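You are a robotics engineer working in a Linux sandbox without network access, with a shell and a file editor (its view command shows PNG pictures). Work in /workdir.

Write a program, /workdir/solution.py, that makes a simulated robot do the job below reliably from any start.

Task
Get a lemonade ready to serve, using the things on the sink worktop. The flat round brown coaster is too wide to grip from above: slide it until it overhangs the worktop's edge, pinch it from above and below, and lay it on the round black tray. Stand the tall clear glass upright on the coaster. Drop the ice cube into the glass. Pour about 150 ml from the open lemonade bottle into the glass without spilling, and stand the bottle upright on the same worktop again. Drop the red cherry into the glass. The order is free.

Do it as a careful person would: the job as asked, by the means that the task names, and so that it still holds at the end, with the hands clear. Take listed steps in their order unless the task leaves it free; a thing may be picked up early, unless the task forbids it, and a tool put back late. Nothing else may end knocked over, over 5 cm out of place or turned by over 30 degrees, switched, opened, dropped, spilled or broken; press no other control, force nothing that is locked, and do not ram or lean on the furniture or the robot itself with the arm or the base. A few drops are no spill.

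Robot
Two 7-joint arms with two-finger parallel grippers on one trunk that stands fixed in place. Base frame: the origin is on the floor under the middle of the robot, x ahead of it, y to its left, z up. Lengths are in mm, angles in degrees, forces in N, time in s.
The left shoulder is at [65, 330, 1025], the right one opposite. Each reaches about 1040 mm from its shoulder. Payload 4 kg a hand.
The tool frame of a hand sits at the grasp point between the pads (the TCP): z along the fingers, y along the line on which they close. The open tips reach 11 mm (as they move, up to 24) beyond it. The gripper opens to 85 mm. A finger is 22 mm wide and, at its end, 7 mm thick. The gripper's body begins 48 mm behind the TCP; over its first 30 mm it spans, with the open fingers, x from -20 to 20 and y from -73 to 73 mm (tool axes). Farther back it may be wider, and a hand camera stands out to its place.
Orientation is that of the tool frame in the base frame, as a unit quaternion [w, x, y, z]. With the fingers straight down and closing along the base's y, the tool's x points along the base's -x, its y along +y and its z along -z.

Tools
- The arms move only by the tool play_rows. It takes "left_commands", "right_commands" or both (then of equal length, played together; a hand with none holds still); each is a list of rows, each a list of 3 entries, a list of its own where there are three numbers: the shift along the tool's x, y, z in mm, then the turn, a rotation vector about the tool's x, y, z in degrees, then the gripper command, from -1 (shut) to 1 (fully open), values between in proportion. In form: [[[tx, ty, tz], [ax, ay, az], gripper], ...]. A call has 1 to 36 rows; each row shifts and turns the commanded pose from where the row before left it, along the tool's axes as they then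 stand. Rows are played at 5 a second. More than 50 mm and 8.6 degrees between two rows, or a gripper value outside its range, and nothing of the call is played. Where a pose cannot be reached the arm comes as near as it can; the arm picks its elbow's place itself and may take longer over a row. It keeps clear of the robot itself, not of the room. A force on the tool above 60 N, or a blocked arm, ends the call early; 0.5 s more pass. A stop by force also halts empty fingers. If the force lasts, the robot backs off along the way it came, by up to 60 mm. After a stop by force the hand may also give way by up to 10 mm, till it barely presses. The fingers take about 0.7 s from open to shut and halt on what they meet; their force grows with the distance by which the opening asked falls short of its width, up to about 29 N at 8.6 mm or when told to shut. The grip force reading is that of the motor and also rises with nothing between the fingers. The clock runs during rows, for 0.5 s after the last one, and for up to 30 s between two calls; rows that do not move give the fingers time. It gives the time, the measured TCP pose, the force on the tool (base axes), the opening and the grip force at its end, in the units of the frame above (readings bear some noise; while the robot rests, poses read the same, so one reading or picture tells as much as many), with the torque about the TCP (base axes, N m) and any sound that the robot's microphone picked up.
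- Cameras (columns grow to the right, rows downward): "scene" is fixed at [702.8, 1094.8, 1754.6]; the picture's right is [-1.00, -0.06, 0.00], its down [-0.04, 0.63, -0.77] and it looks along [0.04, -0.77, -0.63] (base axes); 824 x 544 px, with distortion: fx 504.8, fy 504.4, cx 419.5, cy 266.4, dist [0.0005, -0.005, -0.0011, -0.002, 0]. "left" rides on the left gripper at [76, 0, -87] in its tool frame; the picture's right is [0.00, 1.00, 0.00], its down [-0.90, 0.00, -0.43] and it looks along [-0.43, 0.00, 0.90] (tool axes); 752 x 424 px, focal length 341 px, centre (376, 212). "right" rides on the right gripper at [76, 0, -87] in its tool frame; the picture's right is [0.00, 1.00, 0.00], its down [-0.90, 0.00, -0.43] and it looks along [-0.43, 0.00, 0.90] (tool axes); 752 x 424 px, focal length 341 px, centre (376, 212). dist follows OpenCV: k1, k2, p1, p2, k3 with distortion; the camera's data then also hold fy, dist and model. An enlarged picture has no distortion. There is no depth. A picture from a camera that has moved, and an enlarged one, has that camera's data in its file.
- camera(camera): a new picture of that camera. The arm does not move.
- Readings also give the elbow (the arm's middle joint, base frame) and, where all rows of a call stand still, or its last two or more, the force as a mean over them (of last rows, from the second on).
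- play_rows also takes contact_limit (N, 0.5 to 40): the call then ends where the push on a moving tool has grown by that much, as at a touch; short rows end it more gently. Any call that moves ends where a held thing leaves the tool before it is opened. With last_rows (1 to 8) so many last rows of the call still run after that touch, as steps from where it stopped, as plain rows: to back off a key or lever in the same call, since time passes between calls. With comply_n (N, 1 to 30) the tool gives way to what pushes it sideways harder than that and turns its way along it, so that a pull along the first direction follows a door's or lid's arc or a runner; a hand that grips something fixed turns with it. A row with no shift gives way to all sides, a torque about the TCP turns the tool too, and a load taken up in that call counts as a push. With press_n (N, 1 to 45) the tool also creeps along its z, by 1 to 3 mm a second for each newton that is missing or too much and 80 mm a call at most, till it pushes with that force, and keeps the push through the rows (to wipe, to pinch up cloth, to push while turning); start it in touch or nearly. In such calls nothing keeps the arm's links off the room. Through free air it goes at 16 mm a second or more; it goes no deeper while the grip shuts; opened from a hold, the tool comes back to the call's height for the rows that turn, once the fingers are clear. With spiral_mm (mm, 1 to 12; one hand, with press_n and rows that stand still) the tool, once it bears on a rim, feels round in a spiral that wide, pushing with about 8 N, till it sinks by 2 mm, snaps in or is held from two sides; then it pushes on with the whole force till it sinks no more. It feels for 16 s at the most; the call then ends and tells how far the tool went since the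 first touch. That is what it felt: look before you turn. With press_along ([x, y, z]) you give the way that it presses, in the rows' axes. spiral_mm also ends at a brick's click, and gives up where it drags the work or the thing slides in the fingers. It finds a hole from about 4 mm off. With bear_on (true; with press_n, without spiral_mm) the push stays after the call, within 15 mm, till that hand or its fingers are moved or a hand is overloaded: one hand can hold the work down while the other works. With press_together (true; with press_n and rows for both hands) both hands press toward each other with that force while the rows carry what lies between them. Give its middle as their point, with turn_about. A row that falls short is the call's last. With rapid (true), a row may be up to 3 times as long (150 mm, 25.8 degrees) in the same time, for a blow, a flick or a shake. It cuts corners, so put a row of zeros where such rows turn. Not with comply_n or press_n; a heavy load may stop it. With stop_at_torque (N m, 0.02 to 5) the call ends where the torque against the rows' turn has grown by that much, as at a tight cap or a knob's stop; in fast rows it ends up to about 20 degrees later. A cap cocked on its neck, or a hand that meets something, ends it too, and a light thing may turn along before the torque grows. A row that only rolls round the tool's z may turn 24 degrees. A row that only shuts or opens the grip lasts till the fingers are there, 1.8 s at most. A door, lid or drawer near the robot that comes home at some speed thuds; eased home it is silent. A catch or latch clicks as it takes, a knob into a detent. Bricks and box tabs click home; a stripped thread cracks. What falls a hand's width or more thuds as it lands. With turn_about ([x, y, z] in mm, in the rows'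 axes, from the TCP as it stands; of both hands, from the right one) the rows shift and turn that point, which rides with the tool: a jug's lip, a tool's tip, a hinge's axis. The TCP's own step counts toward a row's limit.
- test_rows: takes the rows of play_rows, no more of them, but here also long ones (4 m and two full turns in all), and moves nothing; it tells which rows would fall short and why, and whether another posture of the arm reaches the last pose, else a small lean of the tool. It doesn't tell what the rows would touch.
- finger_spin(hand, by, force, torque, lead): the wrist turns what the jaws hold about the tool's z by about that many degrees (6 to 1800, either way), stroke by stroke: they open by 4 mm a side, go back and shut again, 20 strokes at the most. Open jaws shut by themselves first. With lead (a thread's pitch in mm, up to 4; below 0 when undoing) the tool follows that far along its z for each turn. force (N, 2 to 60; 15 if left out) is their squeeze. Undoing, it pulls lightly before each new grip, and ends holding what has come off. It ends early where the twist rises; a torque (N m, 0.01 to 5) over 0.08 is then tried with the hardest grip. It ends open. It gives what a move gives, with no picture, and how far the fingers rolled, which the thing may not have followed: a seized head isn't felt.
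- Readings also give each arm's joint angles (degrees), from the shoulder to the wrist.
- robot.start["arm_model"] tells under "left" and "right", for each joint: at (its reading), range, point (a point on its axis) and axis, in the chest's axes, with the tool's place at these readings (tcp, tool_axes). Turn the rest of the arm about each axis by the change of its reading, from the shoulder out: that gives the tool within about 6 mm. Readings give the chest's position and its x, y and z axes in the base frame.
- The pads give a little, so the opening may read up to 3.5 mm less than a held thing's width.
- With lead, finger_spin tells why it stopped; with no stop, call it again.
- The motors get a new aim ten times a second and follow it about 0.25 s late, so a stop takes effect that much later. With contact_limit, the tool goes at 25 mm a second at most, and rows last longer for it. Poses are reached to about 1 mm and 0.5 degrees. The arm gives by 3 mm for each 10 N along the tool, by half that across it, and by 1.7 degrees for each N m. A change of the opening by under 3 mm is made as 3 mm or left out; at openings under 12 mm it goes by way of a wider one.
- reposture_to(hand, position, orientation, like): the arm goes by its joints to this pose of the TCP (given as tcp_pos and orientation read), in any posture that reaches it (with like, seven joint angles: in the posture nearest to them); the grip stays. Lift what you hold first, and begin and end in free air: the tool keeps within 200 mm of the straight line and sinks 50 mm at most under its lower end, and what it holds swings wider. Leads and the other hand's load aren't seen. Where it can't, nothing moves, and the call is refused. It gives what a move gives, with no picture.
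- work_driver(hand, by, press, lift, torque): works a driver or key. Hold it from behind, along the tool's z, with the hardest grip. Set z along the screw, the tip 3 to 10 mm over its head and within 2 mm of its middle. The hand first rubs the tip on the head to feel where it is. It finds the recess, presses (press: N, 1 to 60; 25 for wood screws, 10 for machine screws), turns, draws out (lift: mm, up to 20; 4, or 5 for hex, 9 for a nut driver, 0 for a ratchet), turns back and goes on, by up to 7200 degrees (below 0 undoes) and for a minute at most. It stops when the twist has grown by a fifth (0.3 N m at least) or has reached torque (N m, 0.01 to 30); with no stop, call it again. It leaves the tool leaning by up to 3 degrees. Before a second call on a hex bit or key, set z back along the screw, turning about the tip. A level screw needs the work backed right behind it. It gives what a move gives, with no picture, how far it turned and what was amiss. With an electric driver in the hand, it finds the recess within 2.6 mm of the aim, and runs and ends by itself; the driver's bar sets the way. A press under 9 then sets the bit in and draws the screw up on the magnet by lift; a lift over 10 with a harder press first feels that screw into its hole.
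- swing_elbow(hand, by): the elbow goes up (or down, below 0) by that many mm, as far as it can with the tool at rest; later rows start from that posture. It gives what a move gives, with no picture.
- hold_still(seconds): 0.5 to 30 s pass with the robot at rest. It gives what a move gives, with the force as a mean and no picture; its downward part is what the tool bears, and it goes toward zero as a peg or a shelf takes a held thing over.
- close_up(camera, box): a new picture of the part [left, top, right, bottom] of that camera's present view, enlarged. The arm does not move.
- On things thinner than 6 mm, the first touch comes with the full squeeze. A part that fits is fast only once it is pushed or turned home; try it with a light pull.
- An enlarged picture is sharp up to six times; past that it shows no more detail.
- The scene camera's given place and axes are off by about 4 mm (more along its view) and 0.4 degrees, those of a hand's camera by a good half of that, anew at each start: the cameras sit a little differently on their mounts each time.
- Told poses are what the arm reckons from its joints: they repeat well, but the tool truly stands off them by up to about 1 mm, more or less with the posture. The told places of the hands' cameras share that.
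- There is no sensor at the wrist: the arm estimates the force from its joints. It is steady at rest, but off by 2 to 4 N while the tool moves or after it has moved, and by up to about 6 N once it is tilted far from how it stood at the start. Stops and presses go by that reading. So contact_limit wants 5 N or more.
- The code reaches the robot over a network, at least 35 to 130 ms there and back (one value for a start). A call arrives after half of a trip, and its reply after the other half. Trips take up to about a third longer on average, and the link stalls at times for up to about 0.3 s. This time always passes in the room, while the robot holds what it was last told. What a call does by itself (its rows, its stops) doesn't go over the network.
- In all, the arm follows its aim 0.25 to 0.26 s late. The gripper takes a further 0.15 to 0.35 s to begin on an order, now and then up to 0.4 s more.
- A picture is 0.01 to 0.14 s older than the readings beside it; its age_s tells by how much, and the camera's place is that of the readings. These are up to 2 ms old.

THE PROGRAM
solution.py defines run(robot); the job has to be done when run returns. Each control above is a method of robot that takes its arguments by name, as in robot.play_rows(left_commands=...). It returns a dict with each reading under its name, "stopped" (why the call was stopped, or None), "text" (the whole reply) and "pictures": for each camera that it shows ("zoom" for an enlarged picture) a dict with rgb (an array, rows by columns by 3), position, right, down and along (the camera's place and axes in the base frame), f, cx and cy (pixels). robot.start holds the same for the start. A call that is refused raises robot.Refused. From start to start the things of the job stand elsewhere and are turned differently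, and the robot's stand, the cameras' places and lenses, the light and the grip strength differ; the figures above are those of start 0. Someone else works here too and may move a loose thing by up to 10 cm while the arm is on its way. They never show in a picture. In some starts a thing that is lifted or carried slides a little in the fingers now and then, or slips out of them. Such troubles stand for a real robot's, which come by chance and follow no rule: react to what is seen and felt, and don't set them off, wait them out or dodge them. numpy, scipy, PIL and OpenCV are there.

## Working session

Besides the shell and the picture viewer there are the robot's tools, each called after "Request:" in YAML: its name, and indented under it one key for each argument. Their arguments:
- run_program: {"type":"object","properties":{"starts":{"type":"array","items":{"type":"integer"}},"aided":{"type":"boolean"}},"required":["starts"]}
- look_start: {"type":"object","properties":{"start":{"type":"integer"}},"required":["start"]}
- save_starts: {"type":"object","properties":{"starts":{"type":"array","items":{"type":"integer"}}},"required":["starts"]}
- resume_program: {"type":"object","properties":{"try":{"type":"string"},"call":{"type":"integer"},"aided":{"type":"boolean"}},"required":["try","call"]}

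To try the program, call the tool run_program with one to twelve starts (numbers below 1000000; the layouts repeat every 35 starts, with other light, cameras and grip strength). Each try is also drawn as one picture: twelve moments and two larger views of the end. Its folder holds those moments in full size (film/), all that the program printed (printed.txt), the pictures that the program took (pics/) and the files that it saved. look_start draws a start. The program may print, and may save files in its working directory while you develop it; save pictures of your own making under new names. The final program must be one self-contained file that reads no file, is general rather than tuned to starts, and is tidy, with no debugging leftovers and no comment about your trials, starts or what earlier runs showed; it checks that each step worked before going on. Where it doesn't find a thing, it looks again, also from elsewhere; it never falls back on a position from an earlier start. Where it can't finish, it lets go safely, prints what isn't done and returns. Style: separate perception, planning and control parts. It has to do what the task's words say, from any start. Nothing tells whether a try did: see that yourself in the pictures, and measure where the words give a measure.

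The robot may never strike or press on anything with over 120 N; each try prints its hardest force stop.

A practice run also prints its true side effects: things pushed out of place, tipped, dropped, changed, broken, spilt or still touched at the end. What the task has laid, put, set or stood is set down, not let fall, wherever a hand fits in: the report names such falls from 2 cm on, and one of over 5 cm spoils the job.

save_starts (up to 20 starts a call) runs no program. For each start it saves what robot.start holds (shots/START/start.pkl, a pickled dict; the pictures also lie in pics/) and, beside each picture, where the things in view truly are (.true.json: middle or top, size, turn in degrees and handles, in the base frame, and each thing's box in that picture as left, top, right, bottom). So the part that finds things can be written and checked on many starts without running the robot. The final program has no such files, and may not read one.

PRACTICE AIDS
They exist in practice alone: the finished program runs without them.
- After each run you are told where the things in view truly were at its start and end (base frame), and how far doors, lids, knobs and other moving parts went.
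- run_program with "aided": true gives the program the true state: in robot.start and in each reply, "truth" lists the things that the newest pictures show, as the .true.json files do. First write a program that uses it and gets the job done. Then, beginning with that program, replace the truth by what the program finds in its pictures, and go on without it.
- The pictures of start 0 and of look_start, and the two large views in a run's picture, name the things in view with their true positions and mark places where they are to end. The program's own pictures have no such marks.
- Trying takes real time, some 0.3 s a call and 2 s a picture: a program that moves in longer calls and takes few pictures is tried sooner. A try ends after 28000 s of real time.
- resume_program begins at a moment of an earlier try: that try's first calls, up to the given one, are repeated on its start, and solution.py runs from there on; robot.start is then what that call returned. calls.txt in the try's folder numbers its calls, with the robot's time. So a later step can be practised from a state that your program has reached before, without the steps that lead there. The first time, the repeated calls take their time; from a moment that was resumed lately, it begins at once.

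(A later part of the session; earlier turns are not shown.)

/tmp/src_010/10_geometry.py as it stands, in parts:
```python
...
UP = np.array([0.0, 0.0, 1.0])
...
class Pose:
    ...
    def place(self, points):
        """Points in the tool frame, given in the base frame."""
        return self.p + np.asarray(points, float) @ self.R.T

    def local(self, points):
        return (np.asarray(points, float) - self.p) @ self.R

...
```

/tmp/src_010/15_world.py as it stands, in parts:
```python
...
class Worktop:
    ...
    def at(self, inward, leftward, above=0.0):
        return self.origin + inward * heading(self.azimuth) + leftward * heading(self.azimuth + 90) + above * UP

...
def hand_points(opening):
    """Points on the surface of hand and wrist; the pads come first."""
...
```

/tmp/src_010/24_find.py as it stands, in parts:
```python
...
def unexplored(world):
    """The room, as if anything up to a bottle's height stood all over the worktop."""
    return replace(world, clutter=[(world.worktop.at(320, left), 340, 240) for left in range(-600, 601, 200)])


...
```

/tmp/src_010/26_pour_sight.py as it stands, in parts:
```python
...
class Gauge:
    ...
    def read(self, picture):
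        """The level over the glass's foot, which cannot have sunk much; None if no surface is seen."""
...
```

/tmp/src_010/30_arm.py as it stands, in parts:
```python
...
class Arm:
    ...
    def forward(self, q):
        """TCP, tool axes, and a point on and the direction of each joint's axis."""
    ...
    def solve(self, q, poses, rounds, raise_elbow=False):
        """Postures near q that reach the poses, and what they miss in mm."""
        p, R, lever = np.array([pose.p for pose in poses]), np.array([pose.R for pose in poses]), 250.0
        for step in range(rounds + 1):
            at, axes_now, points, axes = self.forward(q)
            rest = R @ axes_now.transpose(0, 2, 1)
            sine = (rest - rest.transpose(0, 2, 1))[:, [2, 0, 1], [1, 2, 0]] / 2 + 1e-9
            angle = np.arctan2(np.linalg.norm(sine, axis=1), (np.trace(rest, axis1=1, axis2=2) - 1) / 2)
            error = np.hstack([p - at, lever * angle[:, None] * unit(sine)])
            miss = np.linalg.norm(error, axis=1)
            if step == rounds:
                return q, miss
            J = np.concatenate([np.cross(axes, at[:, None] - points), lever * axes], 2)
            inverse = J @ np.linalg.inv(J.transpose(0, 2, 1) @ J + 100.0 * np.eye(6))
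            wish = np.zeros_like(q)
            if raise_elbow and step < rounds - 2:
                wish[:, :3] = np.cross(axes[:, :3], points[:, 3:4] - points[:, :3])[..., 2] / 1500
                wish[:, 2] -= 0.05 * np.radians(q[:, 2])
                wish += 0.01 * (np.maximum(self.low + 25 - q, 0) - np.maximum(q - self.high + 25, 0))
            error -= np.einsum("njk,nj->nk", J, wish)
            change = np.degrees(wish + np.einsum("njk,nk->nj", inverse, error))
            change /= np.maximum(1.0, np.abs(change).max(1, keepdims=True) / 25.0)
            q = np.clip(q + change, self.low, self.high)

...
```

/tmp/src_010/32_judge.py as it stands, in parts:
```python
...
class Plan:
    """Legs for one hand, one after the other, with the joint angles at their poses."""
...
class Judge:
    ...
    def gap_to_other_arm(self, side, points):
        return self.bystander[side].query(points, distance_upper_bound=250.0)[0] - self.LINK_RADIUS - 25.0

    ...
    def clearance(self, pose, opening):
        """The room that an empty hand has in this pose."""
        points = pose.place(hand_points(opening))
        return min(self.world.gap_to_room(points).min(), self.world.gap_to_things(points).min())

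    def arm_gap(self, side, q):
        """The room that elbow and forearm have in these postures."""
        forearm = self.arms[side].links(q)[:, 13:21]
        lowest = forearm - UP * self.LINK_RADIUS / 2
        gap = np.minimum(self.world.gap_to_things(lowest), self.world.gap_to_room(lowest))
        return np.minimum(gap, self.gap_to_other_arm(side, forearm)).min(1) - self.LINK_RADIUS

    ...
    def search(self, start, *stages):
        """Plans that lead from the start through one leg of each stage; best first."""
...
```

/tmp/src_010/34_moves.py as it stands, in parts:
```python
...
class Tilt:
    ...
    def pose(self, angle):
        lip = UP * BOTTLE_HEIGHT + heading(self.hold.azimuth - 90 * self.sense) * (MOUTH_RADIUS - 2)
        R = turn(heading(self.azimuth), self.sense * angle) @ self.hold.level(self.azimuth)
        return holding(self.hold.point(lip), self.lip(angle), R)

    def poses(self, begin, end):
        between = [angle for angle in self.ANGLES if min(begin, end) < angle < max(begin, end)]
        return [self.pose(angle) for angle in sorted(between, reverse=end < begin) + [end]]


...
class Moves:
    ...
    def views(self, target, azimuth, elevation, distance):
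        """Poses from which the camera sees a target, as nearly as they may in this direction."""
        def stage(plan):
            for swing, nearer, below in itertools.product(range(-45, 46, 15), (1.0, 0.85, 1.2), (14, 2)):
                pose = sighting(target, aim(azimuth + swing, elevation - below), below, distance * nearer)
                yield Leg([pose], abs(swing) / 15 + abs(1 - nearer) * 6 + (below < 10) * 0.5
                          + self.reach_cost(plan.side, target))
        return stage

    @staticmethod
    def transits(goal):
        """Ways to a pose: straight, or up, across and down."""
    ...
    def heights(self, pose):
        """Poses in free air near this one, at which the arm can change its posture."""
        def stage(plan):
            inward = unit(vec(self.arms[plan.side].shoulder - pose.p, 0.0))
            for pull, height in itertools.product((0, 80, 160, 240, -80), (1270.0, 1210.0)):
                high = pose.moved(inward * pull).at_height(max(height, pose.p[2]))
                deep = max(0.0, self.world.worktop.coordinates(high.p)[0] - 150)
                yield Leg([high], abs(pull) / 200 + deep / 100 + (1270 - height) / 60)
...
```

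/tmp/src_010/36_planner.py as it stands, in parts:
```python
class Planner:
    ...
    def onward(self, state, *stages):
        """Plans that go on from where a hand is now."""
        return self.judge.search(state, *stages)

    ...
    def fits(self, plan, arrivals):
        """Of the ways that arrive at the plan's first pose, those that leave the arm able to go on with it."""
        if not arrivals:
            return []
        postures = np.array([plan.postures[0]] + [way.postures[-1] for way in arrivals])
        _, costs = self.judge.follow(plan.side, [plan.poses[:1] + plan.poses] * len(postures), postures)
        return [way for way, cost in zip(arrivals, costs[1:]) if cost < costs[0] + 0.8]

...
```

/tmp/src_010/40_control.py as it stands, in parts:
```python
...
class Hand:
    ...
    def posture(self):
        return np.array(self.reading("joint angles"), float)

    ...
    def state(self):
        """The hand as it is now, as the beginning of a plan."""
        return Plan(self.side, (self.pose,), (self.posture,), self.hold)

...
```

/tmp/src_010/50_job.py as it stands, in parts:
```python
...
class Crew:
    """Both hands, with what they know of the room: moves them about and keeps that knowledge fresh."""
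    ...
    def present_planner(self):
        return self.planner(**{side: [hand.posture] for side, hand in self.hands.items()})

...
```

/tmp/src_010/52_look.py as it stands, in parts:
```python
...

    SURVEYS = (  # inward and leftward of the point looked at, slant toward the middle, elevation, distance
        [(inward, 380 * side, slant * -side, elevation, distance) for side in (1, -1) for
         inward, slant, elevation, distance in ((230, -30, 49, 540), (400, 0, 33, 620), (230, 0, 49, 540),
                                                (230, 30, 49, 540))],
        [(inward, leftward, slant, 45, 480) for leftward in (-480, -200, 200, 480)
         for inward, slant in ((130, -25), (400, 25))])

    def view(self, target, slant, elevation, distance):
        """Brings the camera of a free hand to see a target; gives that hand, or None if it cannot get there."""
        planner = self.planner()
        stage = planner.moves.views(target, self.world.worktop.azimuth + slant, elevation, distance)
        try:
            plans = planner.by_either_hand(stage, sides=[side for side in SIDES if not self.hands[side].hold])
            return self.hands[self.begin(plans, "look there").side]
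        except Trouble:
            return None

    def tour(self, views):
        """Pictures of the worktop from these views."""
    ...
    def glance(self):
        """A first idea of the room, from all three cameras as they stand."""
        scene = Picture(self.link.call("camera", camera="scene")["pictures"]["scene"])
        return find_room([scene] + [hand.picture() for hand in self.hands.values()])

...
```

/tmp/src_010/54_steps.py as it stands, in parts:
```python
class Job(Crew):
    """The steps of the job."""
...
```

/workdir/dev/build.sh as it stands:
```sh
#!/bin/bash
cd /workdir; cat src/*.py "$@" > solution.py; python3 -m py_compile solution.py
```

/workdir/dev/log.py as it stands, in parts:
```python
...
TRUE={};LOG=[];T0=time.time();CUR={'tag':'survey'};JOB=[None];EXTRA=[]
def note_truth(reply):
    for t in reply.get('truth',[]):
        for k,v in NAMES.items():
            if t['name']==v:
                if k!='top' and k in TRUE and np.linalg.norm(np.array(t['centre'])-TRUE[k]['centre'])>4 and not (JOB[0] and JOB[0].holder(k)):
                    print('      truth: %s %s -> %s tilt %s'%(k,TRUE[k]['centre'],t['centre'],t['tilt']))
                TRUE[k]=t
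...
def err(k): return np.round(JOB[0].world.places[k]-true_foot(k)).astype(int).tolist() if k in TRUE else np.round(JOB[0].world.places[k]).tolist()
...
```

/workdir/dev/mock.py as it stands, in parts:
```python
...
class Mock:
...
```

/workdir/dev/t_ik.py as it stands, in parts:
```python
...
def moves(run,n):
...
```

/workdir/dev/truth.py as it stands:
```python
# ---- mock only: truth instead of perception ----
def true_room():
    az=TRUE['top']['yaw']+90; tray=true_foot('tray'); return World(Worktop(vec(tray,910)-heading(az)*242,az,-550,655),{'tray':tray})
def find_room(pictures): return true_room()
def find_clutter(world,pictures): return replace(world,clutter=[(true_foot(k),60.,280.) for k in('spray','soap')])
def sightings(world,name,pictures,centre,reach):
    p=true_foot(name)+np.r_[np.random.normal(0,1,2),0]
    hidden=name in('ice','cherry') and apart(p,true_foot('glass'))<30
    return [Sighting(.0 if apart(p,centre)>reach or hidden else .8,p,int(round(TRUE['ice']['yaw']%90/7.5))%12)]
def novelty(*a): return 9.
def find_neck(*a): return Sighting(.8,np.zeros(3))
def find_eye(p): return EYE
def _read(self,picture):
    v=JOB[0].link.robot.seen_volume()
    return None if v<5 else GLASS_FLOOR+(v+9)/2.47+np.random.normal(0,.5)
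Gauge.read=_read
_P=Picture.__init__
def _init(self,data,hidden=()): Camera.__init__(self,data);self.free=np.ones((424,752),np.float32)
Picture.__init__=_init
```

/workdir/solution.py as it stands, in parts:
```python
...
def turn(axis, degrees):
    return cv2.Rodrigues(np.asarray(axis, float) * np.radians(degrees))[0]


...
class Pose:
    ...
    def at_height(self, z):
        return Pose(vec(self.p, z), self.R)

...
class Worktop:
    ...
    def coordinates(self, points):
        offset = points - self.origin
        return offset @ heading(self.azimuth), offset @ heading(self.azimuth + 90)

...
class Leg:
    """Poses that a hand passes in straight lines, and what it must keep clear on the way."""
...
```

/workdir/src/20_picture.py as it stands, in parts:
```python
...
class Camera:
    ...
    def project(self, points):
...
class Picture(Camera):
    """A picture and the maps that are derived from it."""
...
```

```bash
cd /workdir && export OMP_NUM_THREADS=1 OPENBLAS_NUM_THREADS=1 && python3 - <<'E'
s=open('src/34_moves.py').read()
s=s.replace("(1.0, 0.85, 1.2), (14, 2)):","(1.0, 0.85, 1.2), (20, 10)):").replace("(below < 10) * 0.5","(below < 20) * 0.5")
open('src/34_moves.py','w').write(s)
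s=open('src/52_look.py').read()
a=s.index('    SURVEYS = (');b=s.index('    def view(')
s=s[:a]+'''    SURVEYS = (  # inward and leftward of the point looked at, slant toward the middle, elevation, distance
        [(inward, 350 * side, slant * -side, elevation, distance) for side in (1, -1) for
         inward, slant, elevation, distance in ((160, -35, 57, 530), (390, -20, 42, 660), (390, 20, 42, 660),
                                                (160, 35, 57, 530))],
        [(inward, leftward, slant, 50, 560) for leftward in (-480, -200, 200, 480)
         for inward, slant in ((130, -25), (400, 25))])

'''+s[b:]
open('src/52_look.py','w').write(s)
E
cat > dev/t_tour.py <<'E'
import sys,io,contextlib;sys.path.insert(0,'/workdir/dev')
from mock import *
V=[]
old=S.Crew.view
def view(self,*a):
    h=old(self,*a);V.append(h and (h.side,h.pose,h.lens));return h
S.Crew.view=view
for n in map(int,sys.argv[2:]):
    m=Mock(n);S.TRUE.clear();V.clear();f=io.StringIO();S.note_truth(m.start);t=time.time()
    with contextlib.redirect_stdout(f):
        J=S.JOB[0]=S.Job(m);J.world=S.unexplored(S.true_room());J.tour(J.SURVEYS[int(sys.argv[1])])
    w=m.W.worktop;G=np.array([w.at(i,l) for i in range(30,511,40) for l in list(range(-520,-200,40))+list(range(220,560,40))])
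    def seen(z):
        c=0
        for v in V:
            if v:
                L=v[1].local(G+UP*z);px=v[2].project(L);d=L-S.EYE
                c=c+((px>15)&(px<[737,409])).all(1)*((np.degrees(np.arctan2(-d[:,0],d[:,2]))<30)|(np.abs(px[:,0]-376)>290)|((np.abs(px[:,0]-376)<80)&(px[:,1]<380)))
        return c
    a,b=seen(150),seen(5)
    print(n,''.join(v[0][0] if v else '-' for v in V),'sim %d cpu %d'%(m.clock,time.time()-t),'swings',f.getvalue().count(' repo'),'rim min %d <2: %d'%(a.min(),(a<2).sum()),'foot min %d <2: %d'%(b.min(),(b<2).sum()),m.hits,flush=True)
E
(python3 dev/t_tour.py 0 0 1 2 3 4 5 6 > /tmp/a.txt &  python3 dev/t_tour.py 0 10 12 15 17 20 26 32 > /tmp/b.txt; wait); cat /tmp/a.txt /tmp/b.txt
```

```text
0 llllrrrr sim 33 cpu 3 swings 2 rim min 2 <2: 0 foot min 1 <2: 1 []
1 llllrrrr sim 35 cpu 3 swings 3 rim min 2 <2: 0 foot min 1 <2: 1 []
2 llllrrrr sim 34 cpu 2 swings 3 rim min 2 <2: 0 foot min 1 <2: 1 []
3 ------rr sim 13 cpu 3 swings 1 rim min 0 <2: 157 foot min 0 <2: 130 []
4 rrllrrrr sim 42 cpu 2 swings 3 rim min 2 <2: 0 foot min 1 <2: 4 []
5 llllrrrr sim 33 cpu 2 swings 2 rim min 2 <2: 0 foot min 1 <2: 1 []
6 llllllrr sim 29 cpu 2 swings 1 rim min 2 <2: 0 foot min 1 <2: 2 []
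10 llllrrrr sim 35 cpu 3 swings 3 rim min 2 <2: 0 foot min 1 <2: 1 []
12 ------rr sim 13 cpu 3 swings 1 rim min 0 <2: 154 foot min 0 <2: 129 []
15 llllrrrr sim 37 cpu 2 swings 3 rim min 2 <2: 0 foot min 1 <2: 1 []
17 llllrrrr sim 32 cpu 2 swings 2 rim min 2 <2: 0 foot min 1 <2: 1 []
20 lllllrrr sim 34 cpu 2 swings 2 rim min 2 <2: 0 foot min 1 <2: 2 []
26 rrllrrrr sim 43 cpu 3 swings 3 rim min 2 <2: 0 foot min 1 <2: 2 []
32 llllrrrr sim 33 cpu 2 swings 2 rim min 2 <2: 0 foot min 1 <2: 1 []
```

```bash
cd /workdir && export OMP_NUM_THREADS=1 OPENBLAS_NUM_THREADS=1 && cat > /tmp/dbg.py <<'E'
import sys,io,contextlib;sys.path.insert(0,'/workdir/dev')
from mock import *
for nm in('begin','travel'):
  def mk(old,nm):
    def f(self,*a):
        try: return old(self,*a)
        except S.Trouble as e: print('  ',nm,e,len(a[0]) if nm=='begin' else (a[0].side,a[0].poses[0].p.round()));raise
    return f
  setattr(S.Crew,nm,mk(getattr(S.Crew,nm),nm))
m=Mock(3);S.note_truth(m.start)
J=S.JOB[0]=S.Job(m);J.world=S.unexplored(S.true_room());J.tour(J.SURVEYS[0][:1]+J.SURVEYS[0][4:5])
pl=J.present_planner();h=J.hands['left'];print(pl.judge.clearance(h.pose,85),pl.judge.arm_gap('left',h.posture[None]),pl.judge.gap_to_other_arm('left',h.pose.place(S.hand_points(85))).min())
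h=J.hands['right'];print(pl.judge.clearance(h.pose,85),pl.judge.arm_gap('right',h.posture[None]),h.posture,h.pose.p,J.world.worktop)
E
python3 /tmp/dbg.py | cut -c1-200
```

```text
   travel the right hand has no free way ('right', array([ 289., -658., 1270.]))
   begin the right hand has no free way 12
    1r  0.0    1.0 l play  2 [374, 335, 1210] F [0, 0, 0] w 85.0 0 q [115, -32, 64, 77, 31, 115, 140]  ['']
    1r  0.0    7.0 l repo  0 [290, 658, 1270] F [0, 0, 0] w 85.0 0 q [-55, 0, 0, 68, 0, 92, 0]  ['']
   travel the right hand has no free way ('right', array([ 421., -248., 1241.]))
   begin the right hand has no free way 12
128.53855510139533 [270.69226137] inf
160.3356292181191 [260.89355985] [ 95.4 -14.4  50.9  71.1  12.1 117.4 140. ] [ 286.5505896  -244.62239458 1270.59061   ] Worktop(origin=array([478., -50., 910.]), azimuth=0.0, right_end=-550, left_end
```

```bash
cd /workdir && export OMP_NUM_THREADS=1 OPENBLAS_NUM_THREADS=1 && cat >> /tmp/dbg.py <<'E'
plan=J.stations['right'];state=h.state
ups = pl.onward(state, pl.moves.heights(state.poses[-1]))
downs = pl.judge.search(S.Plan(plan.side), pl.moves.heights(plan.poses[0]), pl.moves.transits(plan.poses[0]))
print(len(ups),len(downs),len(pl.fits(plan,downs)),[round(u.cost,1) for u in ups],[u.cost for u in pl.onward(state, pl.moves.transits(plan.poses[0]))])
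for u in ups[:3]:
  for d in downs[:2]:
    p,R,_,_=J.arms['right'].forward(u.postures[-1] + np.linspace(0, 1, 8)[:, None] * (d.postures[0] - u.postures[-1]));print(d.postures[0].round(),p.round().astype(int).tolist())
print(J.arms['right'].low,J.arms['right'].high)
E
python3 /tmp/dbg.py | tail -8| cut -c1-260; grep -h -A1 -B1 repo runs/010_start{0,5,8}/printed.txt | sed -e 's/, /,/g' | cut -c1-120 | head -24
```

```text
    1r  0.0    1.0 l play  2 [374, 335, 1210] F [0, 0, 0] w 85.0 0 q [115, -32, 64, 77, 31, 115, 140]  ['']
    1r  0.0    7.0 l repo  0 [290, 658, 1270] F [0, 0, 0] w 85.0 0 q [-55, 0, 0, 68, 0, 92, 0]  ['']
   travel the right hand has no free way ('right', array([ 421., -248., 1241.]))
   begin the right hand has no free way 12
128.53855510139533 [270.69226137] inf
160.3356292181191 [260.89355985] [ 95.4 -14.4  50.9  71.1  12.1 117.4 140. ] [ 286.5505896  -244.62239458 1270.59061   ] Worktop(origin=array([478., -50., 910.]), azimuth=0.0, right_end=-550, left_end=655)
0 6 6 [] []
[-175. -126. -175.    2. -175. -117. -175.] [175. 126. 175. 145. 175. 117. 175.]
   61r  1.8   23.8 l play  2 [430,433,1270] F [2,1,1] w 85.1 0.1 q [97,-56,20,106,73,98,-51]  
   69r  8.4   31.9 l repo  0 [475,597,1270] F [2,-1,3] w 85.1 0.0 q [-68,18,-6,69,-54,94,88]  
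   71r  2.2   32.9 l play  2 [475,597,1205] F [1,0,4] w 85.1 0.1 q [-68,18,-6,80,-54,87,98]  
--
   10r  1.4        pic 2 camera left survey
   39r 16.4   15.5 r repo  0 [290,-658,1270] F [2,2,2] w 85.2 0.0 q [-28,-1,26,69,1,92,0]  
   40r  1.5   16.3 r play  1 [289,-658,1269] F [2,2,3] w 85.2 0.1 q [-29,-1,27,69,0,91,0]  
--
   69r  1.8   28.9 l play  2 [380,439,1271] F [0,2,-2] w 85.2 0.1 q [84,-56,15,108,64,94,-48]  
   78r  9.8   36.8 l repo  0 [424,603,1270] F [1,0,-1] w 85.2 0.0 q [-76,16,-8,71,-53,99,92]  
   80r  1.8   38.0 l play  2 [425,603,1205] F [2,0,0] w 85.2 0.1 q [-78,16,-11,83,-51,91,101]  
--
    8r  1.3        pic 2 camera left survey
   36r 14.3   14.7 r repo  0 [290,-657,1270] F [-1,0,1] w 85.2 0.0 q [-18,-1,36,69,1,91,0]  
   38r  1.7   16.0 l play  2 [296,156,1270] F [0,0,1] w 85.2 0.0 q [22,1,-14,64,0,115,143]  
   52r 13.7   28.2 l repo  0 [426,266,1270] F [-2,1,-2] w 85.2 0.1 q [62,-10,8,99,56,86,-86]  
   54r  2.1   29.2 l play  2 [425,266,1206] F [-2,0,0] w 85.2 0.0 q [61,-10,7,110,58,79,-95]  
--
   78r  2.4   37.4 l play  2 [428,592,1272] F [1,-2,-2] w 85.2 0.0 q [90,-70,29,73,56,100,13]  
   86r  8.2   44.5 l repo  0 [290,658,1269] F [-1,-1,-1] w 85.2 0.0 q [-50,0,6,68,0,91,0]  
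   91r  3.7   48.1 r play 12 [426,-168,1206] F [-2,-3,-1] w 85.2 0.1 q [2,10,-70,97,62,95,-107]  
```

```bash
cd /workdir && export OMP_NUM_THREADS=1 OPENBLAS_NUM_THREADS=1 && python3 - <<'E'
s=open('src/30_arm.py').read()
s=s.replace("""np.array([pose.R for pose in poses]), 250.0
""","""np.array([pose.R for pose in poses]), 250.0
        low, high = np.minimum(self.low, q - 0.5), np.maximum(self.high, q + 0.5)
""").replace("q = np.clip(q + change, self.low, self.high)","q = np.clip(q + change, low, high)")
s=s.replace("low, high = np.minimum(self.low, q - 0.5), np.maximum(self.high, q + 0.5)","low, high = np.minimum(self.low, q), np.maximum(self.high, q)")
open('src/30_arm.py','w').write(s)
E
(python3 dev/t_tour.py 0 $(seq 0 17) > /tmp/a.txt &  python3 dev/t_tour.py 0 $(seq 18 34) > /tmp/b.txt; wait); cat /tmp/a.txt /tmp/b.txt | cut -c1-90
```

```text
0 llllrrrr sim 33 cpu 3 swings 2 rim min 2 <2: 0 foot min 1 <2: 1 []
1 llllrrrr sim 34 cpu 3 swings 3 rim min 2 <2: 0 foot min 1 <2: 1 []
2 llllrrrr sim 34 cpu 3 swings 3 rim min 2 <2: 0 foot min 1 <2: 1 []
3 llllrrrr sim 35 cpu 2 swings 3 rim min 2 <2: 0 foot min 1 <2: 1 []
4 rrllrrrr sim 41 cpu 3 swings 3 rim min 2 <2: 0 foot min 1 <2: 4 []
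5 llllrrrr sim 33 cpu 2 swings 2 rim min 2 <2: 0 foot min 1 <2: 1 []
6 llllllrr sim 29 cpu 2 swings 1 rim min 2 <2: 0 foot min 1 <2: 2 []
7 llllrrrr sim 32 cpu 2 swings 2 rim min 2 <2: 0 foot min 1 <2: 1 []
8 llllrrrr sim 34 cpu 2 swings 3 rim min 2 <2: 0 foot min 1 <2: 1 []
9 llllrrrr sim 30 cpu 3 swings 2 rim min 2 <2: 0 foot min 1 <2: 1 []
10 llllrrrr sim 35 cpu 3 swings 3 rim min 2 <2: 0 foot min 1 <2: 1 []
11 llllrrrr sim 29 cpu 3 swings 1 rim min 2 <2: 0 foot min 1 <2: 1 []
12 llllrrrr sim 35 cpu 2 swings 3 rim min 2 <2: 0 foot min 1 <2: 1 []
13 llllrrrr sim 31 cpu 3 swings 2 rim min 2 <2: 0 foot min 1 <2: 1 []
14 llllrrrr sim 32 cpu 2 swings 2 rim min 2 <2: 0 foot min 1 <2: 1 []
15 llllrrrr sim 37 cpu 2 swings 3 rim min 2 <2: 0 foot min 1 <2: 1 []
16 llllrrrr sim 35 cpu 2 swings 3 rim min 2 <2: 0 foot min 1 <2: 1 []
17 llllrrrr sim 32 cpu 2 swings 2 rim min 2 <2: 0 foot min 1 <2: 1 []
18 llllrrrr sim 32 cpu 2 swings 2 rim min 2 <2: 0 foot min 1 <2: 1 []
19 llllrrrr sim 37 cpu 2 swings 3 rim min 2 <2: 0 foot min 1 <2: 1 []
20 lllllrrr sim 34 cpu 3 swings 2 rim min 2 <2: 0 foot min 1 <2: 2 []
21 llllrrrr sim 35 cpu 2 swings 3 rim min 2 <2: 0 foot min 1 <2: 1 []
22 llllrrrr sim 29 cpu 2 swings 1 rim min 2 <2: 0 foot min 2 <2: 0 []
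23 llllrrrr sim 34 cpu 3 swings 3 rim min 2 <2: 0 foot min 1 <2: 1 []
24 llllrrrr sim 31 cpu 2 swings 2 rim min 2 <2: 0 foot min 1 <2: 1 []
25 llllrrrr sim 32 cpu 3 swings 2 rim min 2 <2: 0 foot min 1 <2: 1 []
26 rrllrrrr sim 42 cpu 3 swings 3 rim min 2 <2: 0 foot min 1 <2: 2 []
27 llllrrrr sim 31 cpu 2 swings 2 rim min 2 <2: 0 foot min 1 <2: 1 []
28 llllrrrr sim 29 cpu 2 swings 1 rim min 2 <2: 0 foot min 1 <2: 1 []
29 llllrrrr sim 30 cpu 2 swings 2 rim min 2 <2: 0 foot min 1 <2: 1 []
30 --llrrrr sim 24 cpu 2 swings 1 rim min 1 <2: 13 foot min 0 <2: 8 []
31 llllrrrr sim 34 cpu 2 swings 3 rim min 2 <2: 0 foot min 2 <2: 0 []
32 llllrrrr sim 33 cpu 2 swings 2 rim min 2 <2: 0 foot min 1 <2: 1 []
33 llllrrrr sim 35 cpu 2 swings 3 rim min 2 <2: 0 foot min 1 <2: 1 []
34 llllrrrr sim 32 cpu 2 swings 2 rim min 2 <2: 0 foot min 1 <2: 1 []
```

```bash
cd /workdir && export OMP_NUM_THREADS=1 OPENBLAS_NUM_THREADS=1 && cat > /tmp/dbg.py <<'E'
import sys,io,contextlib;sys.path.insert(0,'/workdir/dev')
from mock import *
for nm in('begin','travel'):
  def mk(old,nm):
    def f(self,*a):
        try: return old(self,*a)
        except S.Trouble as e: print('  ',nm,e,len(a[0]) if nm=='begin' else (a[0].side,a[0].poses[0].p.round()));raise
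    return f
  setattr(S.Crew,nm,mk(getattr(S.Crew,nm),nm))
m=Mock(30);S.note_truth(m.start)
J=S.JOB[0]=S.Job(m);J.world=S.unexplored(S.true_room());J.tour(J.SURVEYS[0][:2])
pl=J.present_planner();print([h.posture for h in J.hands.values()])
for side,h in J.hands.items():
  plan=J.stations[side];state=h.state
  ups = pl.onward(state, pl.moves.heights(state.poses[-1]))
  downs = pl.judge.search(S.Plan(plan.side), pl.moves.heights(plan.poses[0]), pl.moves.transits(plan.poses[0]))
  print(side,len(ups),len(downs),len(pl.fits(plan,downs)),[round(u.cost,1) for u in ups],[u.cost for u in pl.onward(state, pl.moves.transits(plan.poses[0]))])
  for u in ups[:2]:
    for d in downs[:2]:
      p,R,_,_=J.arms[side].forward(u.postures[-1] + np.linspace(0, 1, 6)[:, None] * (d.postures[0] - u.postures[-1]));print(d.postures[0].round(),p.round().astype(int).tolist())
E
python3 /tmp/dbg.py | cut -c1-220
```

```text
    1r  0.0    6.0 r repo  0 [289, -657, 1270] F [0, 0, 0] w 85.0 0 q [-55, 0, 0, 68, 0, 92, 0]  ['']
   travel the left hand has no free way ('left', array([ 421.,  198., 1241.]))
   begin the left hand has no free way 12
   travel the left hand has no free way ('left', array([ 456.,  200., 1249.]))
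   begin the left hand has no free way 12
[array([-5.51321680e+01,  2.16950538e-01,  9.29602250e-02,  6.82648753e+01,
       -7.87111904e-02,  9.15216935e+01,  2.25322174e-01]), array([117.7, -42.9,  59.1,  92.8,  38. , 108.2, 126.9])]
right 6 6 6 [np.float64(0.0), np.float64(0.4), np.float64(0.4), np.float64(0.8), np.float64(1.0), np.float64(1.4)] [np.float64(0.0), np.float64(0.565), np.float64(0.605), np.float64(0.645), np.float64(0.7649999999999999)
[-55.   0.   0.  68.  -0.  92.   0.] [[289, -657, 1270], [289, -657, 1270], [289, -657, 1270], [289, -657, 1270], [289, -657, 1270], [289, -657, 1270]]
[-55.   0.   0.  68.  -0.  92.   0.] [[289, -657, 1270], [289, -657, 1270], [289, -657, 1270], [289, -657, 1270], [289, -657, 1270], [289, -657, 1270]]
[-55.   0.   0.  68.  -0.  92.   0.] [[243, -592, 1270], [252, -605, 1271], [262, -618, 1272], [271, -631, 1272], [280, -644, 1271], [289, -657, 1270]]
[-55.   0.   0.  68.  -0.  92.   0.] [[243, -592, 1270], [252, -605, 1271], [261, -618, 1272], [271, -631, 1272], [280, -644, 1271], [289, -657, 1270]]
left 0 6 6 [] []
```

```bash
cd /workdir && export OMP_NUM_THREADS=1 OPENBLAS_NUM_THREADS=1 && python3 - <<'E'
s=open('src/34_moves.py').read()
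old=s[s.index("            for pull, height in itertools.product((0, 80"):s.index("        return stage\n\n    # ---- the coaster")]
new='''            for pull, height, lean in itertools.product((0, 80, 160, 240, -80), (1270.0, 1210.0), (0, 25)):
                high = Pose(pose.p + inward * pull, turn(np.cross(UP, inward), lean) @ pose.R)
                deep = max(0.0, self.world.worktop.coordinates(high.p)[0] - 150)
                yield Leg([high.at_height(max(height, pose.p[2]))],
                          abs(pull) / 200 + deep / 100 + (1270 - height) / 60 + lean / 15)
'''
s=s.replace(old,new)
open('src/34_moves.py','w').write(s)
E
python3 -c "
import sys;sys.path.insert(0,'.')
from solution import *
inward=np.array([-1.,0,0]);print(turn(np.cross(UP,inward),25)@np.array([0,0,-1.]))"
python3 dev/t_tour.py 0 30 3 12;  python3 dev/t_tour.py 1 0 4 30 3
```

```text
[ 0.42261826  0.         -0.90630779]
30 llllrrrr sim 35 cpu 1 swings 3 rim min 2 <2: 0 foot min 1 <2: 1 []
3 llllrrrr sim 35 cpu 2 swings 3 rim min 2 <2: 0 foot min 1 <2: 1 []
12 llllrrrr sim 35 cpu 2 swings 3 rim min 2 <2: 0 foot min 1 <2: 1 []
0 rrrrllll sim 45 cpu 2 swings 3 rim min 1 <2: 2 foot min 1 <2: 6 []
4 rrlrlrlr sim 58 cpu 4 swings 1 rim min 1 <2: 7 foot min 1 <2: 6 []
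30 rrrrllll sim 43 cpu 2 swings 3 rim min 1 <2: 2 foot min 1 <2: 6 []
3 rrrrllll sim 43 cpu 3 swings 3 rim min 1 <2: 2 foot min 1 <2: 6 []
```

```bash
cd /workdir && export OMP_NUM_THREADS=1 OPENBLAS_NUM_THREADS=1 && cat > dev/exp4.py <<'E'
# survey pictures only
def _work(self):
    found=self.glance();self.world=unexplored(found)
    print('glance',found.worktop,err('tray'))
    Picture.__init__=lambda self,data,hidden=():None
    self.tour(self.SURVEYS[0]);return []
Job.work=_work
E
dev/build.sh dev/log.py dev/exp4.py
```

```text
(no output)
```

Request:
run_program:
  starts: [35,38,39,43,47,48,50,52,55,61,65,67]
  aided: true

```text
start 35: the program ran to its end; ended at 47 s after 46 calls; force stops 0; side effects: none; picture: runs/011_start35/film.png
truly, at the start (base frame, mm): coaster middle [642.0, -441.0, 913.0], turned 153.0 degrees; round tray middle [770.0, 50.0, 922.0], turned 180.0 degrees; tall glass middle [787.0, -449.0, 985.0], turned 128.0 degrees; ice cube middle [573.0, 356.0, 922.0], turned 114.0 degrees; lemonade bottle middle [766.0, 587.0, 1026.0], turned -25.0 degrees; right sink unit worktop top [838.0, 90.0, 910.0], turned -90.0 degrees; cocktail cherry middle [610.0, -130.0, 919.0], turned 180.0 degrees
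truly, at the end (base frame, mm): coaster middle [642.0, -441.0, 913.0], turned 153.0 degrees; round tray middle [770.0, 50.0, 922.0], turned 180.0 degrees; tall glass middle [787.0, -449.0, 985.0], turned 128.0 degrees; ice cube middle [573.0, 356.0, 922.0], turned 114.0 degrees; lemonade bottle middle [766.0, 587.0, 1026.0], turned -25.0 degrees; right sink unit worktop top [838.0, 90.0, 910.0], turned -90.0 degrees; cocktail cherry middle [610.0, -130.0, 919.0], turned 180.0 degrees
    3r  1.9        pic 0 camera scene survey
    5r  1.5        pic 1 camera right survey
    7r  0.8        pic 2 camera left survey
glance Worktop(origin=array([525.85390975,  48.39296383, 910.        ]), azimuth=np.float64(-0.23927282847915343), right_end=-549.0, left_end=657.0) [-8, -3, 0]
   25r 11.3   14.1 r repo  0 [289, -657, 1270] F [2, 0, -2] w 85.1 0.1 q [-16, -1, 39, 69, 1, 92, 0]  
   32r  5.6   18.7 l play 19 [470, 247, 1242] F [-1, 0, 1] w 85.1 0.0 q [118, -7, 64, 96, 60, 88, -92]  
   33r  0.9        pic 3 camera left survey
   34r  1.0        pic 4 close_up left survey
   38r  2.7   20.3 l play  3 [504, 248, 1249] F [-1, 0, 1] w 85.1 0.0 q [115, -18, 52, 113, 83, 83, -100]  
   39r  1.4        pic 5 camera left survey
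   40r  0.9        pic 6 close_up left survey
   45r  3.9   24.1 l play 13 [506, 548, 1248] F [-1, 1, -2] w 85.1 0.1 q [96, -81, 27, 97, 74, 82, -8]  
   46r  1.2        pic 7 camera left survey
   48r  2.1        pic 8 close_up left survey
   51r  2.1   25.9 l play  3 [471, 550, 1242] F [1, 2, -1] w 85.1 0.0 q [99, -74, 29, 77, 61, 100, 10]  
   52r  0.9        pic 9 camera left survey
   53r  0.8        pic 10 close_up left survey
   55r  1.7   27.2 l play  1 [471, 550, 1270] F [1, 0, -2] w 85.1 0.1 q [100, -70, 28, 72, 61, 102, 11]  
   65r 10.0   34.8 l repo  0 [289, 658, 1270] F [0, -1, 1] w 85.1 0.0 q [-46, 0, 10, 69, 0, 91, 0]  
   71r  5.2   38.7 r play 12 [470, -152, 1239] F [-1, 0, -2] w 85.1 0.1 q [19, 15, -50, 82, 63, 100, -100]  
   72r  0.9        pic 11 camera right survey
   73r  0.8        pic 12 close_up right survey
   76r  2.6   41.1 r play  3 [504, -152, 1246] F [-1, -1, -2] w 85.1 0.0 q [13, 7, -50, 100, 75, 79, -101]  
   78r  0.8        pic 13 camera right survey
   79r  0.8        pic 14 close_up right survey
   85r  5.2   44.9 r play  7 [503, -452, 1247] F [-1, -2, -2] w 85.1 0.0 q [71, -56, 52, 109, 42, 39, 0]  
   86r  1.1        pic 15 camera right survey
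   87r  0.8        pic 16 close_up right survey
   89r  2.0   46.5 r play  3 [467, -454, 1240] F [1, -2, -1] w 85.1 0.0 q [79, -56, 52, 92, 31, 69, 18]  
   91r  0.8        pic 17 camera right survey
   92r  0.8        pic 18 close_up right survey
UNDONE []

start 38: the program ran to its end; ended at 52 s after 48 calls; force stops 0; side effects: none; picture: runs/011_start38/film.png
truly, at the start (base frame, mm): coaster middle [534.0, -479.0, 913.0], turned 0.0 degrees; round tray middle [720.0, -50.0, 922.0], turned 180.0 degrees; tall glass middle [802.0, -306.0, 985.0], turned -15.0 degrees; ice cube middle [642.0, 280.0, 922.0], turned 47.0 degrees; lemonade bottle middle [792.0, 380.0, 1026.0], turned 156.0 degrees; right sink unit worktop top [788.0, -10.0, 910.0], turned -90.0 degrees; cocktail cherry middle [560.0, -230.0, 919.0], turned 180.0 degrees
truly, at the end (base frame, mm): coaster middle [534.0, -479.0, 913.0], turned 0.0 degrees; round tray middle [720.0, -50.0, 922.0], turned 180.0 degrees; tall glass middle [802.0, -306.0, 985.0], turned -15.0 degrees; ice cube middle [642.0, 280.0, 922.0], turned 47.0 degrees; lemonade bottle middle [792.0, 380.0, 1026.0], turned 156.0 degrees; right sink unit worktop top [788.0, -10.0, 910.0], turned -90.0 degrees; cocktail cherry middle [560.0, -230.0, 919.0], turned 180.0 degrees
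        pic 0 camera scene survey
    5r  1.3        pic 1 camera right survey
    7r  1.6        pic 2 camera left survey
glance Worktop(origin=array([478.1484347 , -45.92542835, 910.        ]), azimuth=np.float64(-0.08853823651509929), right_end=-549.0, left_end=661.0) [-2, 4, 0]
   28r 16.0   12.8 r repo  0 [290, -658, 1270] F [0, -1, 1] w 85.3 0.0 q [-30, -1, 25, 69, 0, 91, 0]  
   30r  2.2   14.4 l play  4 [374, 336, 1270] F [-2, 0, 1] w 85.3 0.0 q [90, -31, 36, 84, 39, 103, 139]  
   44r 13.6   26.7 l repo  0 [421, 152, 1270] F [-3, 1, 1] w 85.3 0.1 q [74, 6, 13, 82, 52, 97, -92]  
   46r  1.6   27.5 l play  1 [422, 153, 1241] F [-3, 0, 2] w 85.3 0.0 q [74, 6, 12, 88, 52, 94, -97]  
   47r  0.8        pic 3 camera left survey
   47r  0.7        pic 4 close_up left survey
   49r  1.2   29.0 l play  3 [457, 155, 1249] F [-2, -1, 0] w 85.3 0.1 q [75, -1, 10, 106, 70, 80, -102]  
   50r  0.8        pic 5 camera left survey
   51r  0.8        pic 6 close_up left survey
   55r  3.4   31.6 l play  7 [458, 454, 1247] F [0, 0, 0] w 85.3 0.1 q [101, -79, 17, 112, 77, 88, -28]  
   56r  0.9        pic 7 camera left survey
   57r  0.7        pic 8 close_up left survey
   59r  2.0   33.1 l play  3 [423, 456, 1241] F [-2, -2, 0] w 85.3 0.1 q [101, -73, 19, 94, 60, 100, -10]  
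   60r  0.8        pic 9 camera left survey
   61r  0.6        pic 10 close_up left survey
   63r  1.2   34.5 l play  1 [423, 457, 1270] F [-2, 1, 1] w 85.3 0.1 q [101, -70, 19, 89, 59, 101, -9]  
   69r  6.1   42.2 l repo  0 [289, 658, 1270] F [-2, -2, 2] w 85.3 0.1 q [-49, 0, 6, 68, 0, 92, 1]  
   70r  1.2   42.9 l play  1 [291, 657, 1270] F [-3, -1, 2] w 85.3 0.1 q [-49, 0, 6, 68, 0, 92, 0]  
   73r  2.1   45.7 r play 10 [422, -244, 1242] F [1, -1, 3] w 85.3 0.1 q [-36, -17, -67, 96, 34, 72, -74]  
   74r  0.8        pic 11 camera right survey
   75r  0.7        pic 12 close_up right survey
   77r  1.6   47.1 r play  3 [456, -246, 1250] F [0, -4, 3] w 85.3 0.1 q [-26, -24, -50, 113, 44, 42, -74]  
   78r  1.6        pic 13 camera right survey
   79r  0.8        pic 14 close_up right survey
   82r  2.8   50.1 r play  7 [456, -546, 1247] F [0, 0, 3] w 85.3 0.1 q [65, -63, 52, 101, 34, 51, 18]  
   83r  0.8        pic 15 camera right survey
   84r  0.7        pic 16 close_up right survey
   86r  1.3   51.7 r play  3 [420, -549, 1242] F [0, 0, 1] w 85.3 0.0 q [73, -60, 53, 83, 28, 80, 30]  
   87r  1.0        pic 17 camera right survey
   88r  0.9        pic 18 close_up right survey
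UNDONE []

start 39: the program ran to its end; ended at 75 s after 51 calls; force stops 0; side effects: none; picture: runs/011_start39/film.png
truly, at the start (base frame, mm): coaster middle [182.0, -715.0, 913.0], turned 174.0 degrees; round tray middle [544.0, -474.0, 922.0], turned 135.0 degrees; tall glass middle [445.0, -911.0, 985.0], turned 61.0 degrees; ice cube middle [427.0, -283.0, 922.0], turned -133.0 degrees; lemonade bottle middle [908.0, -185.0, 1026.0], turned 2.0 degrees; right sink unit worktop top [621.0, -493.0, 910.0], turned -135.0 degrees; cocktail cherry middle [304.0, -488.0, 919.0], turned 135.0 degrees
truly, at the end (base frame, mm): coaster middle [182.0, -715.0, 913.0], turned 174.0 degrees; round tray middle [544.0, -474.0, 922.0], turned 135.0 degrees; tall glass middle [445.0, -911.0, 985.0], turned 61.0 degrees; ice cube middle [427.0, -283.0, 922.0], turned -133.0 degrees; lemonade bottle middle [908.0, -185.0, 1026.0], turned 2.0 degrees; right sink unit worktop top [621.0, -493.0, 910.0], turned -135.0 degrees; cocktail cherry middle [304.0, -488.0, 919.0], turned 135.0 degrees
truly, parts that move: spray bottle trigger turns from 0 (shut) to 20 (open) degrees: -0 at the start, -0 to -0 on the way, -0 at the end
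0.0 q [-78, -23, -35, 82, -30, 97, -146]  
   33r 12.3   14.7 l repo  0 [289, 658, 1270] F [-1, 1, 0] w 85.2 0.1 q [-61, 0, -6, 68, 0, 92, 0]  
   44r 10.6   20.8 r repo  0 [476, -117, 1270] F [-1, -2, 0] w 85.2 0.1 q [52, -1, -4, 89, 50, 72, -73]  
   45r  1.4   21.6 r play  1 [475, -118, 1241] F [-2, 0, 0] w 85.2 0.1 q [51, -1, -4, 94, 52, 68, -78]  
   46r  0.9        pic 3 camera right survey
   47r  0.9        pic 4 close_up right survey
   49r  1.5   23.6 r play  3 [501, -141, 1249] F [1, -3, 1] w 85.2 0.0 q [54, 7, -6, 97, 70, 80, -102]  
   50r  0.8        pic 5 camera right survey
   51r  0.7        pic 6 close_up right survey
   56r  4.1   27.7 r play 13 [290, -658, 1271] F [1, -1, 0] w 85.2 0.1 q [56, -25, 66, 69, 38, 102, -30]  
   61r  4.4   32.4 l play 17 [713, 72, 1250] F [-3, 3, -2] w 85.2 0.1 q [-16, 34, -33, 62, -46, 55, 76]  
   62r  1.1        pic 7 camera left survey
   63r  0.8        pic 8 close_up left survey
   65r  1.0   34.4 l play  3 [689, 98, 1243] F [-1, 2, -1] w 85.2 0.1 q [-9, 45, -30, 30, -28, 88, 65]  
   66r  0.9        pic 9 camera left survey
   67r  0.8        pic 10 close_up left survey
   72r  3.9   40.4 l play 18 [290, 656, 1269] F [0, 0, 1] w 85.2 0.1 q [-56, 0, -1, 69, 0, 91, 0]  
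   76r  3.0   42.9 r play  7 [197, -400, 1241] F [2, -1, -1] w 85.2 0.0 q [18, -19, -27, 106, 40, 117, -111]  
   77r  0.9        pic 11 camera right survey
   77r  0.7        pic 12 close_up right survey
   80r  1.5   44.9 r play  3 [221, -426, 1249] F [2, -1, 0] w 85.2 0.1 q [12, -27, -34, 119, 51, 103, -102]  
   81r  0.9        pic 13 camera right survey
   82r  0.8        pic 14 close_up right survey
   83r  1.3   46.8 r play  2 [290, -467, 1270] F [2, -3, 0] w 85.2 0.0 q [12, -23, -20, 116, 60, 93, -96]  
   98r 15.1   57.1 r repo  0 [81, -749, 1270] F [1, -2, 0] w 85.2 0.1 q [-134, 10, -6, 90, 115, -98, -76]  
  101r  2.6   58.4 r play  3 [76, -669, 1182] F [2, -1, 2] w 85.2 0.0 q [-139, 7, -1, 111, 120, -99, -55]  
  102r  1.3        pic 15 camera right survey
  104r  1.3        pic 16 close_up right survey
  107r  2.6   60.6 r play  3 [81, -749, 1270] F [1, 0, 0] w 85.2 0.1 q [-135, 11, -8, 89, 116, -98, -76]  
  126r 19.3   73.3 r repo  0 [79, -598, 1270] F [1, 0, 1] w 85.2 0.0 q [-124, -16, 15, 101, -49, 100, 92]  
  129r  2.9   74.6 r play  3 [75, -518, 1175] F [-1, -2, 2] w 85.2 0.1 q [-127, -22, 27, 121, -40, 100, 111]  
  130r  0.9        pic 17 camera right survey
  131r  0.8        pic 18 close_up right survey
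UNDONE []

start 43: the program ran to its end; ended at 62 s after 47 calls; force stops 0; side effects: none; picture: runs/011_start43/film.png
truly, at the start (base frame, mm): coaster middle [647.0, -214.0, 913.0], turned 81.0 degrees; round tray middle [720.0, 50.0, 922.0], turned 180.0 degrees; tall glass middle [959.0, -305.0, 985.0], turned -76.0 degrees; ice cube middle [805.0, 387.0, 922.0], turned -161.0 degrees; lemonade bottle middle [582.0, 434.0, 1026.0], turned -144.0 degrees; right sink unit worktop top [788.0, 90.0, 910.0], turned -90.0 degrees; cocktail cherry middle [560.0, -130.0, 919.0], turned 180.0 degrees
truly, at the end (base frame, mm): coaster middle [647.0, -214.0, 913.0], turned 81.0 degrees; round tray middle [720.0, 50.0, 922.0], turned 180.0 degrees; tall glass middle [959.0, -305.0, 985.0], turned -76.0 degrees; ice cube middle [805.0, 387.0, 922.0], turned -161.0 degrees; lemonade bottle middle [582.0, 434.0, 1026.0], turned -144.0 degrees; right sink unit worktop top [788.0, 90.0, 910.0], turned -90.0 degrees; cocktail cherry middle [560.0, -130.0, 919.0], turned 180.0 degrees
        pic 0 camera scene survey
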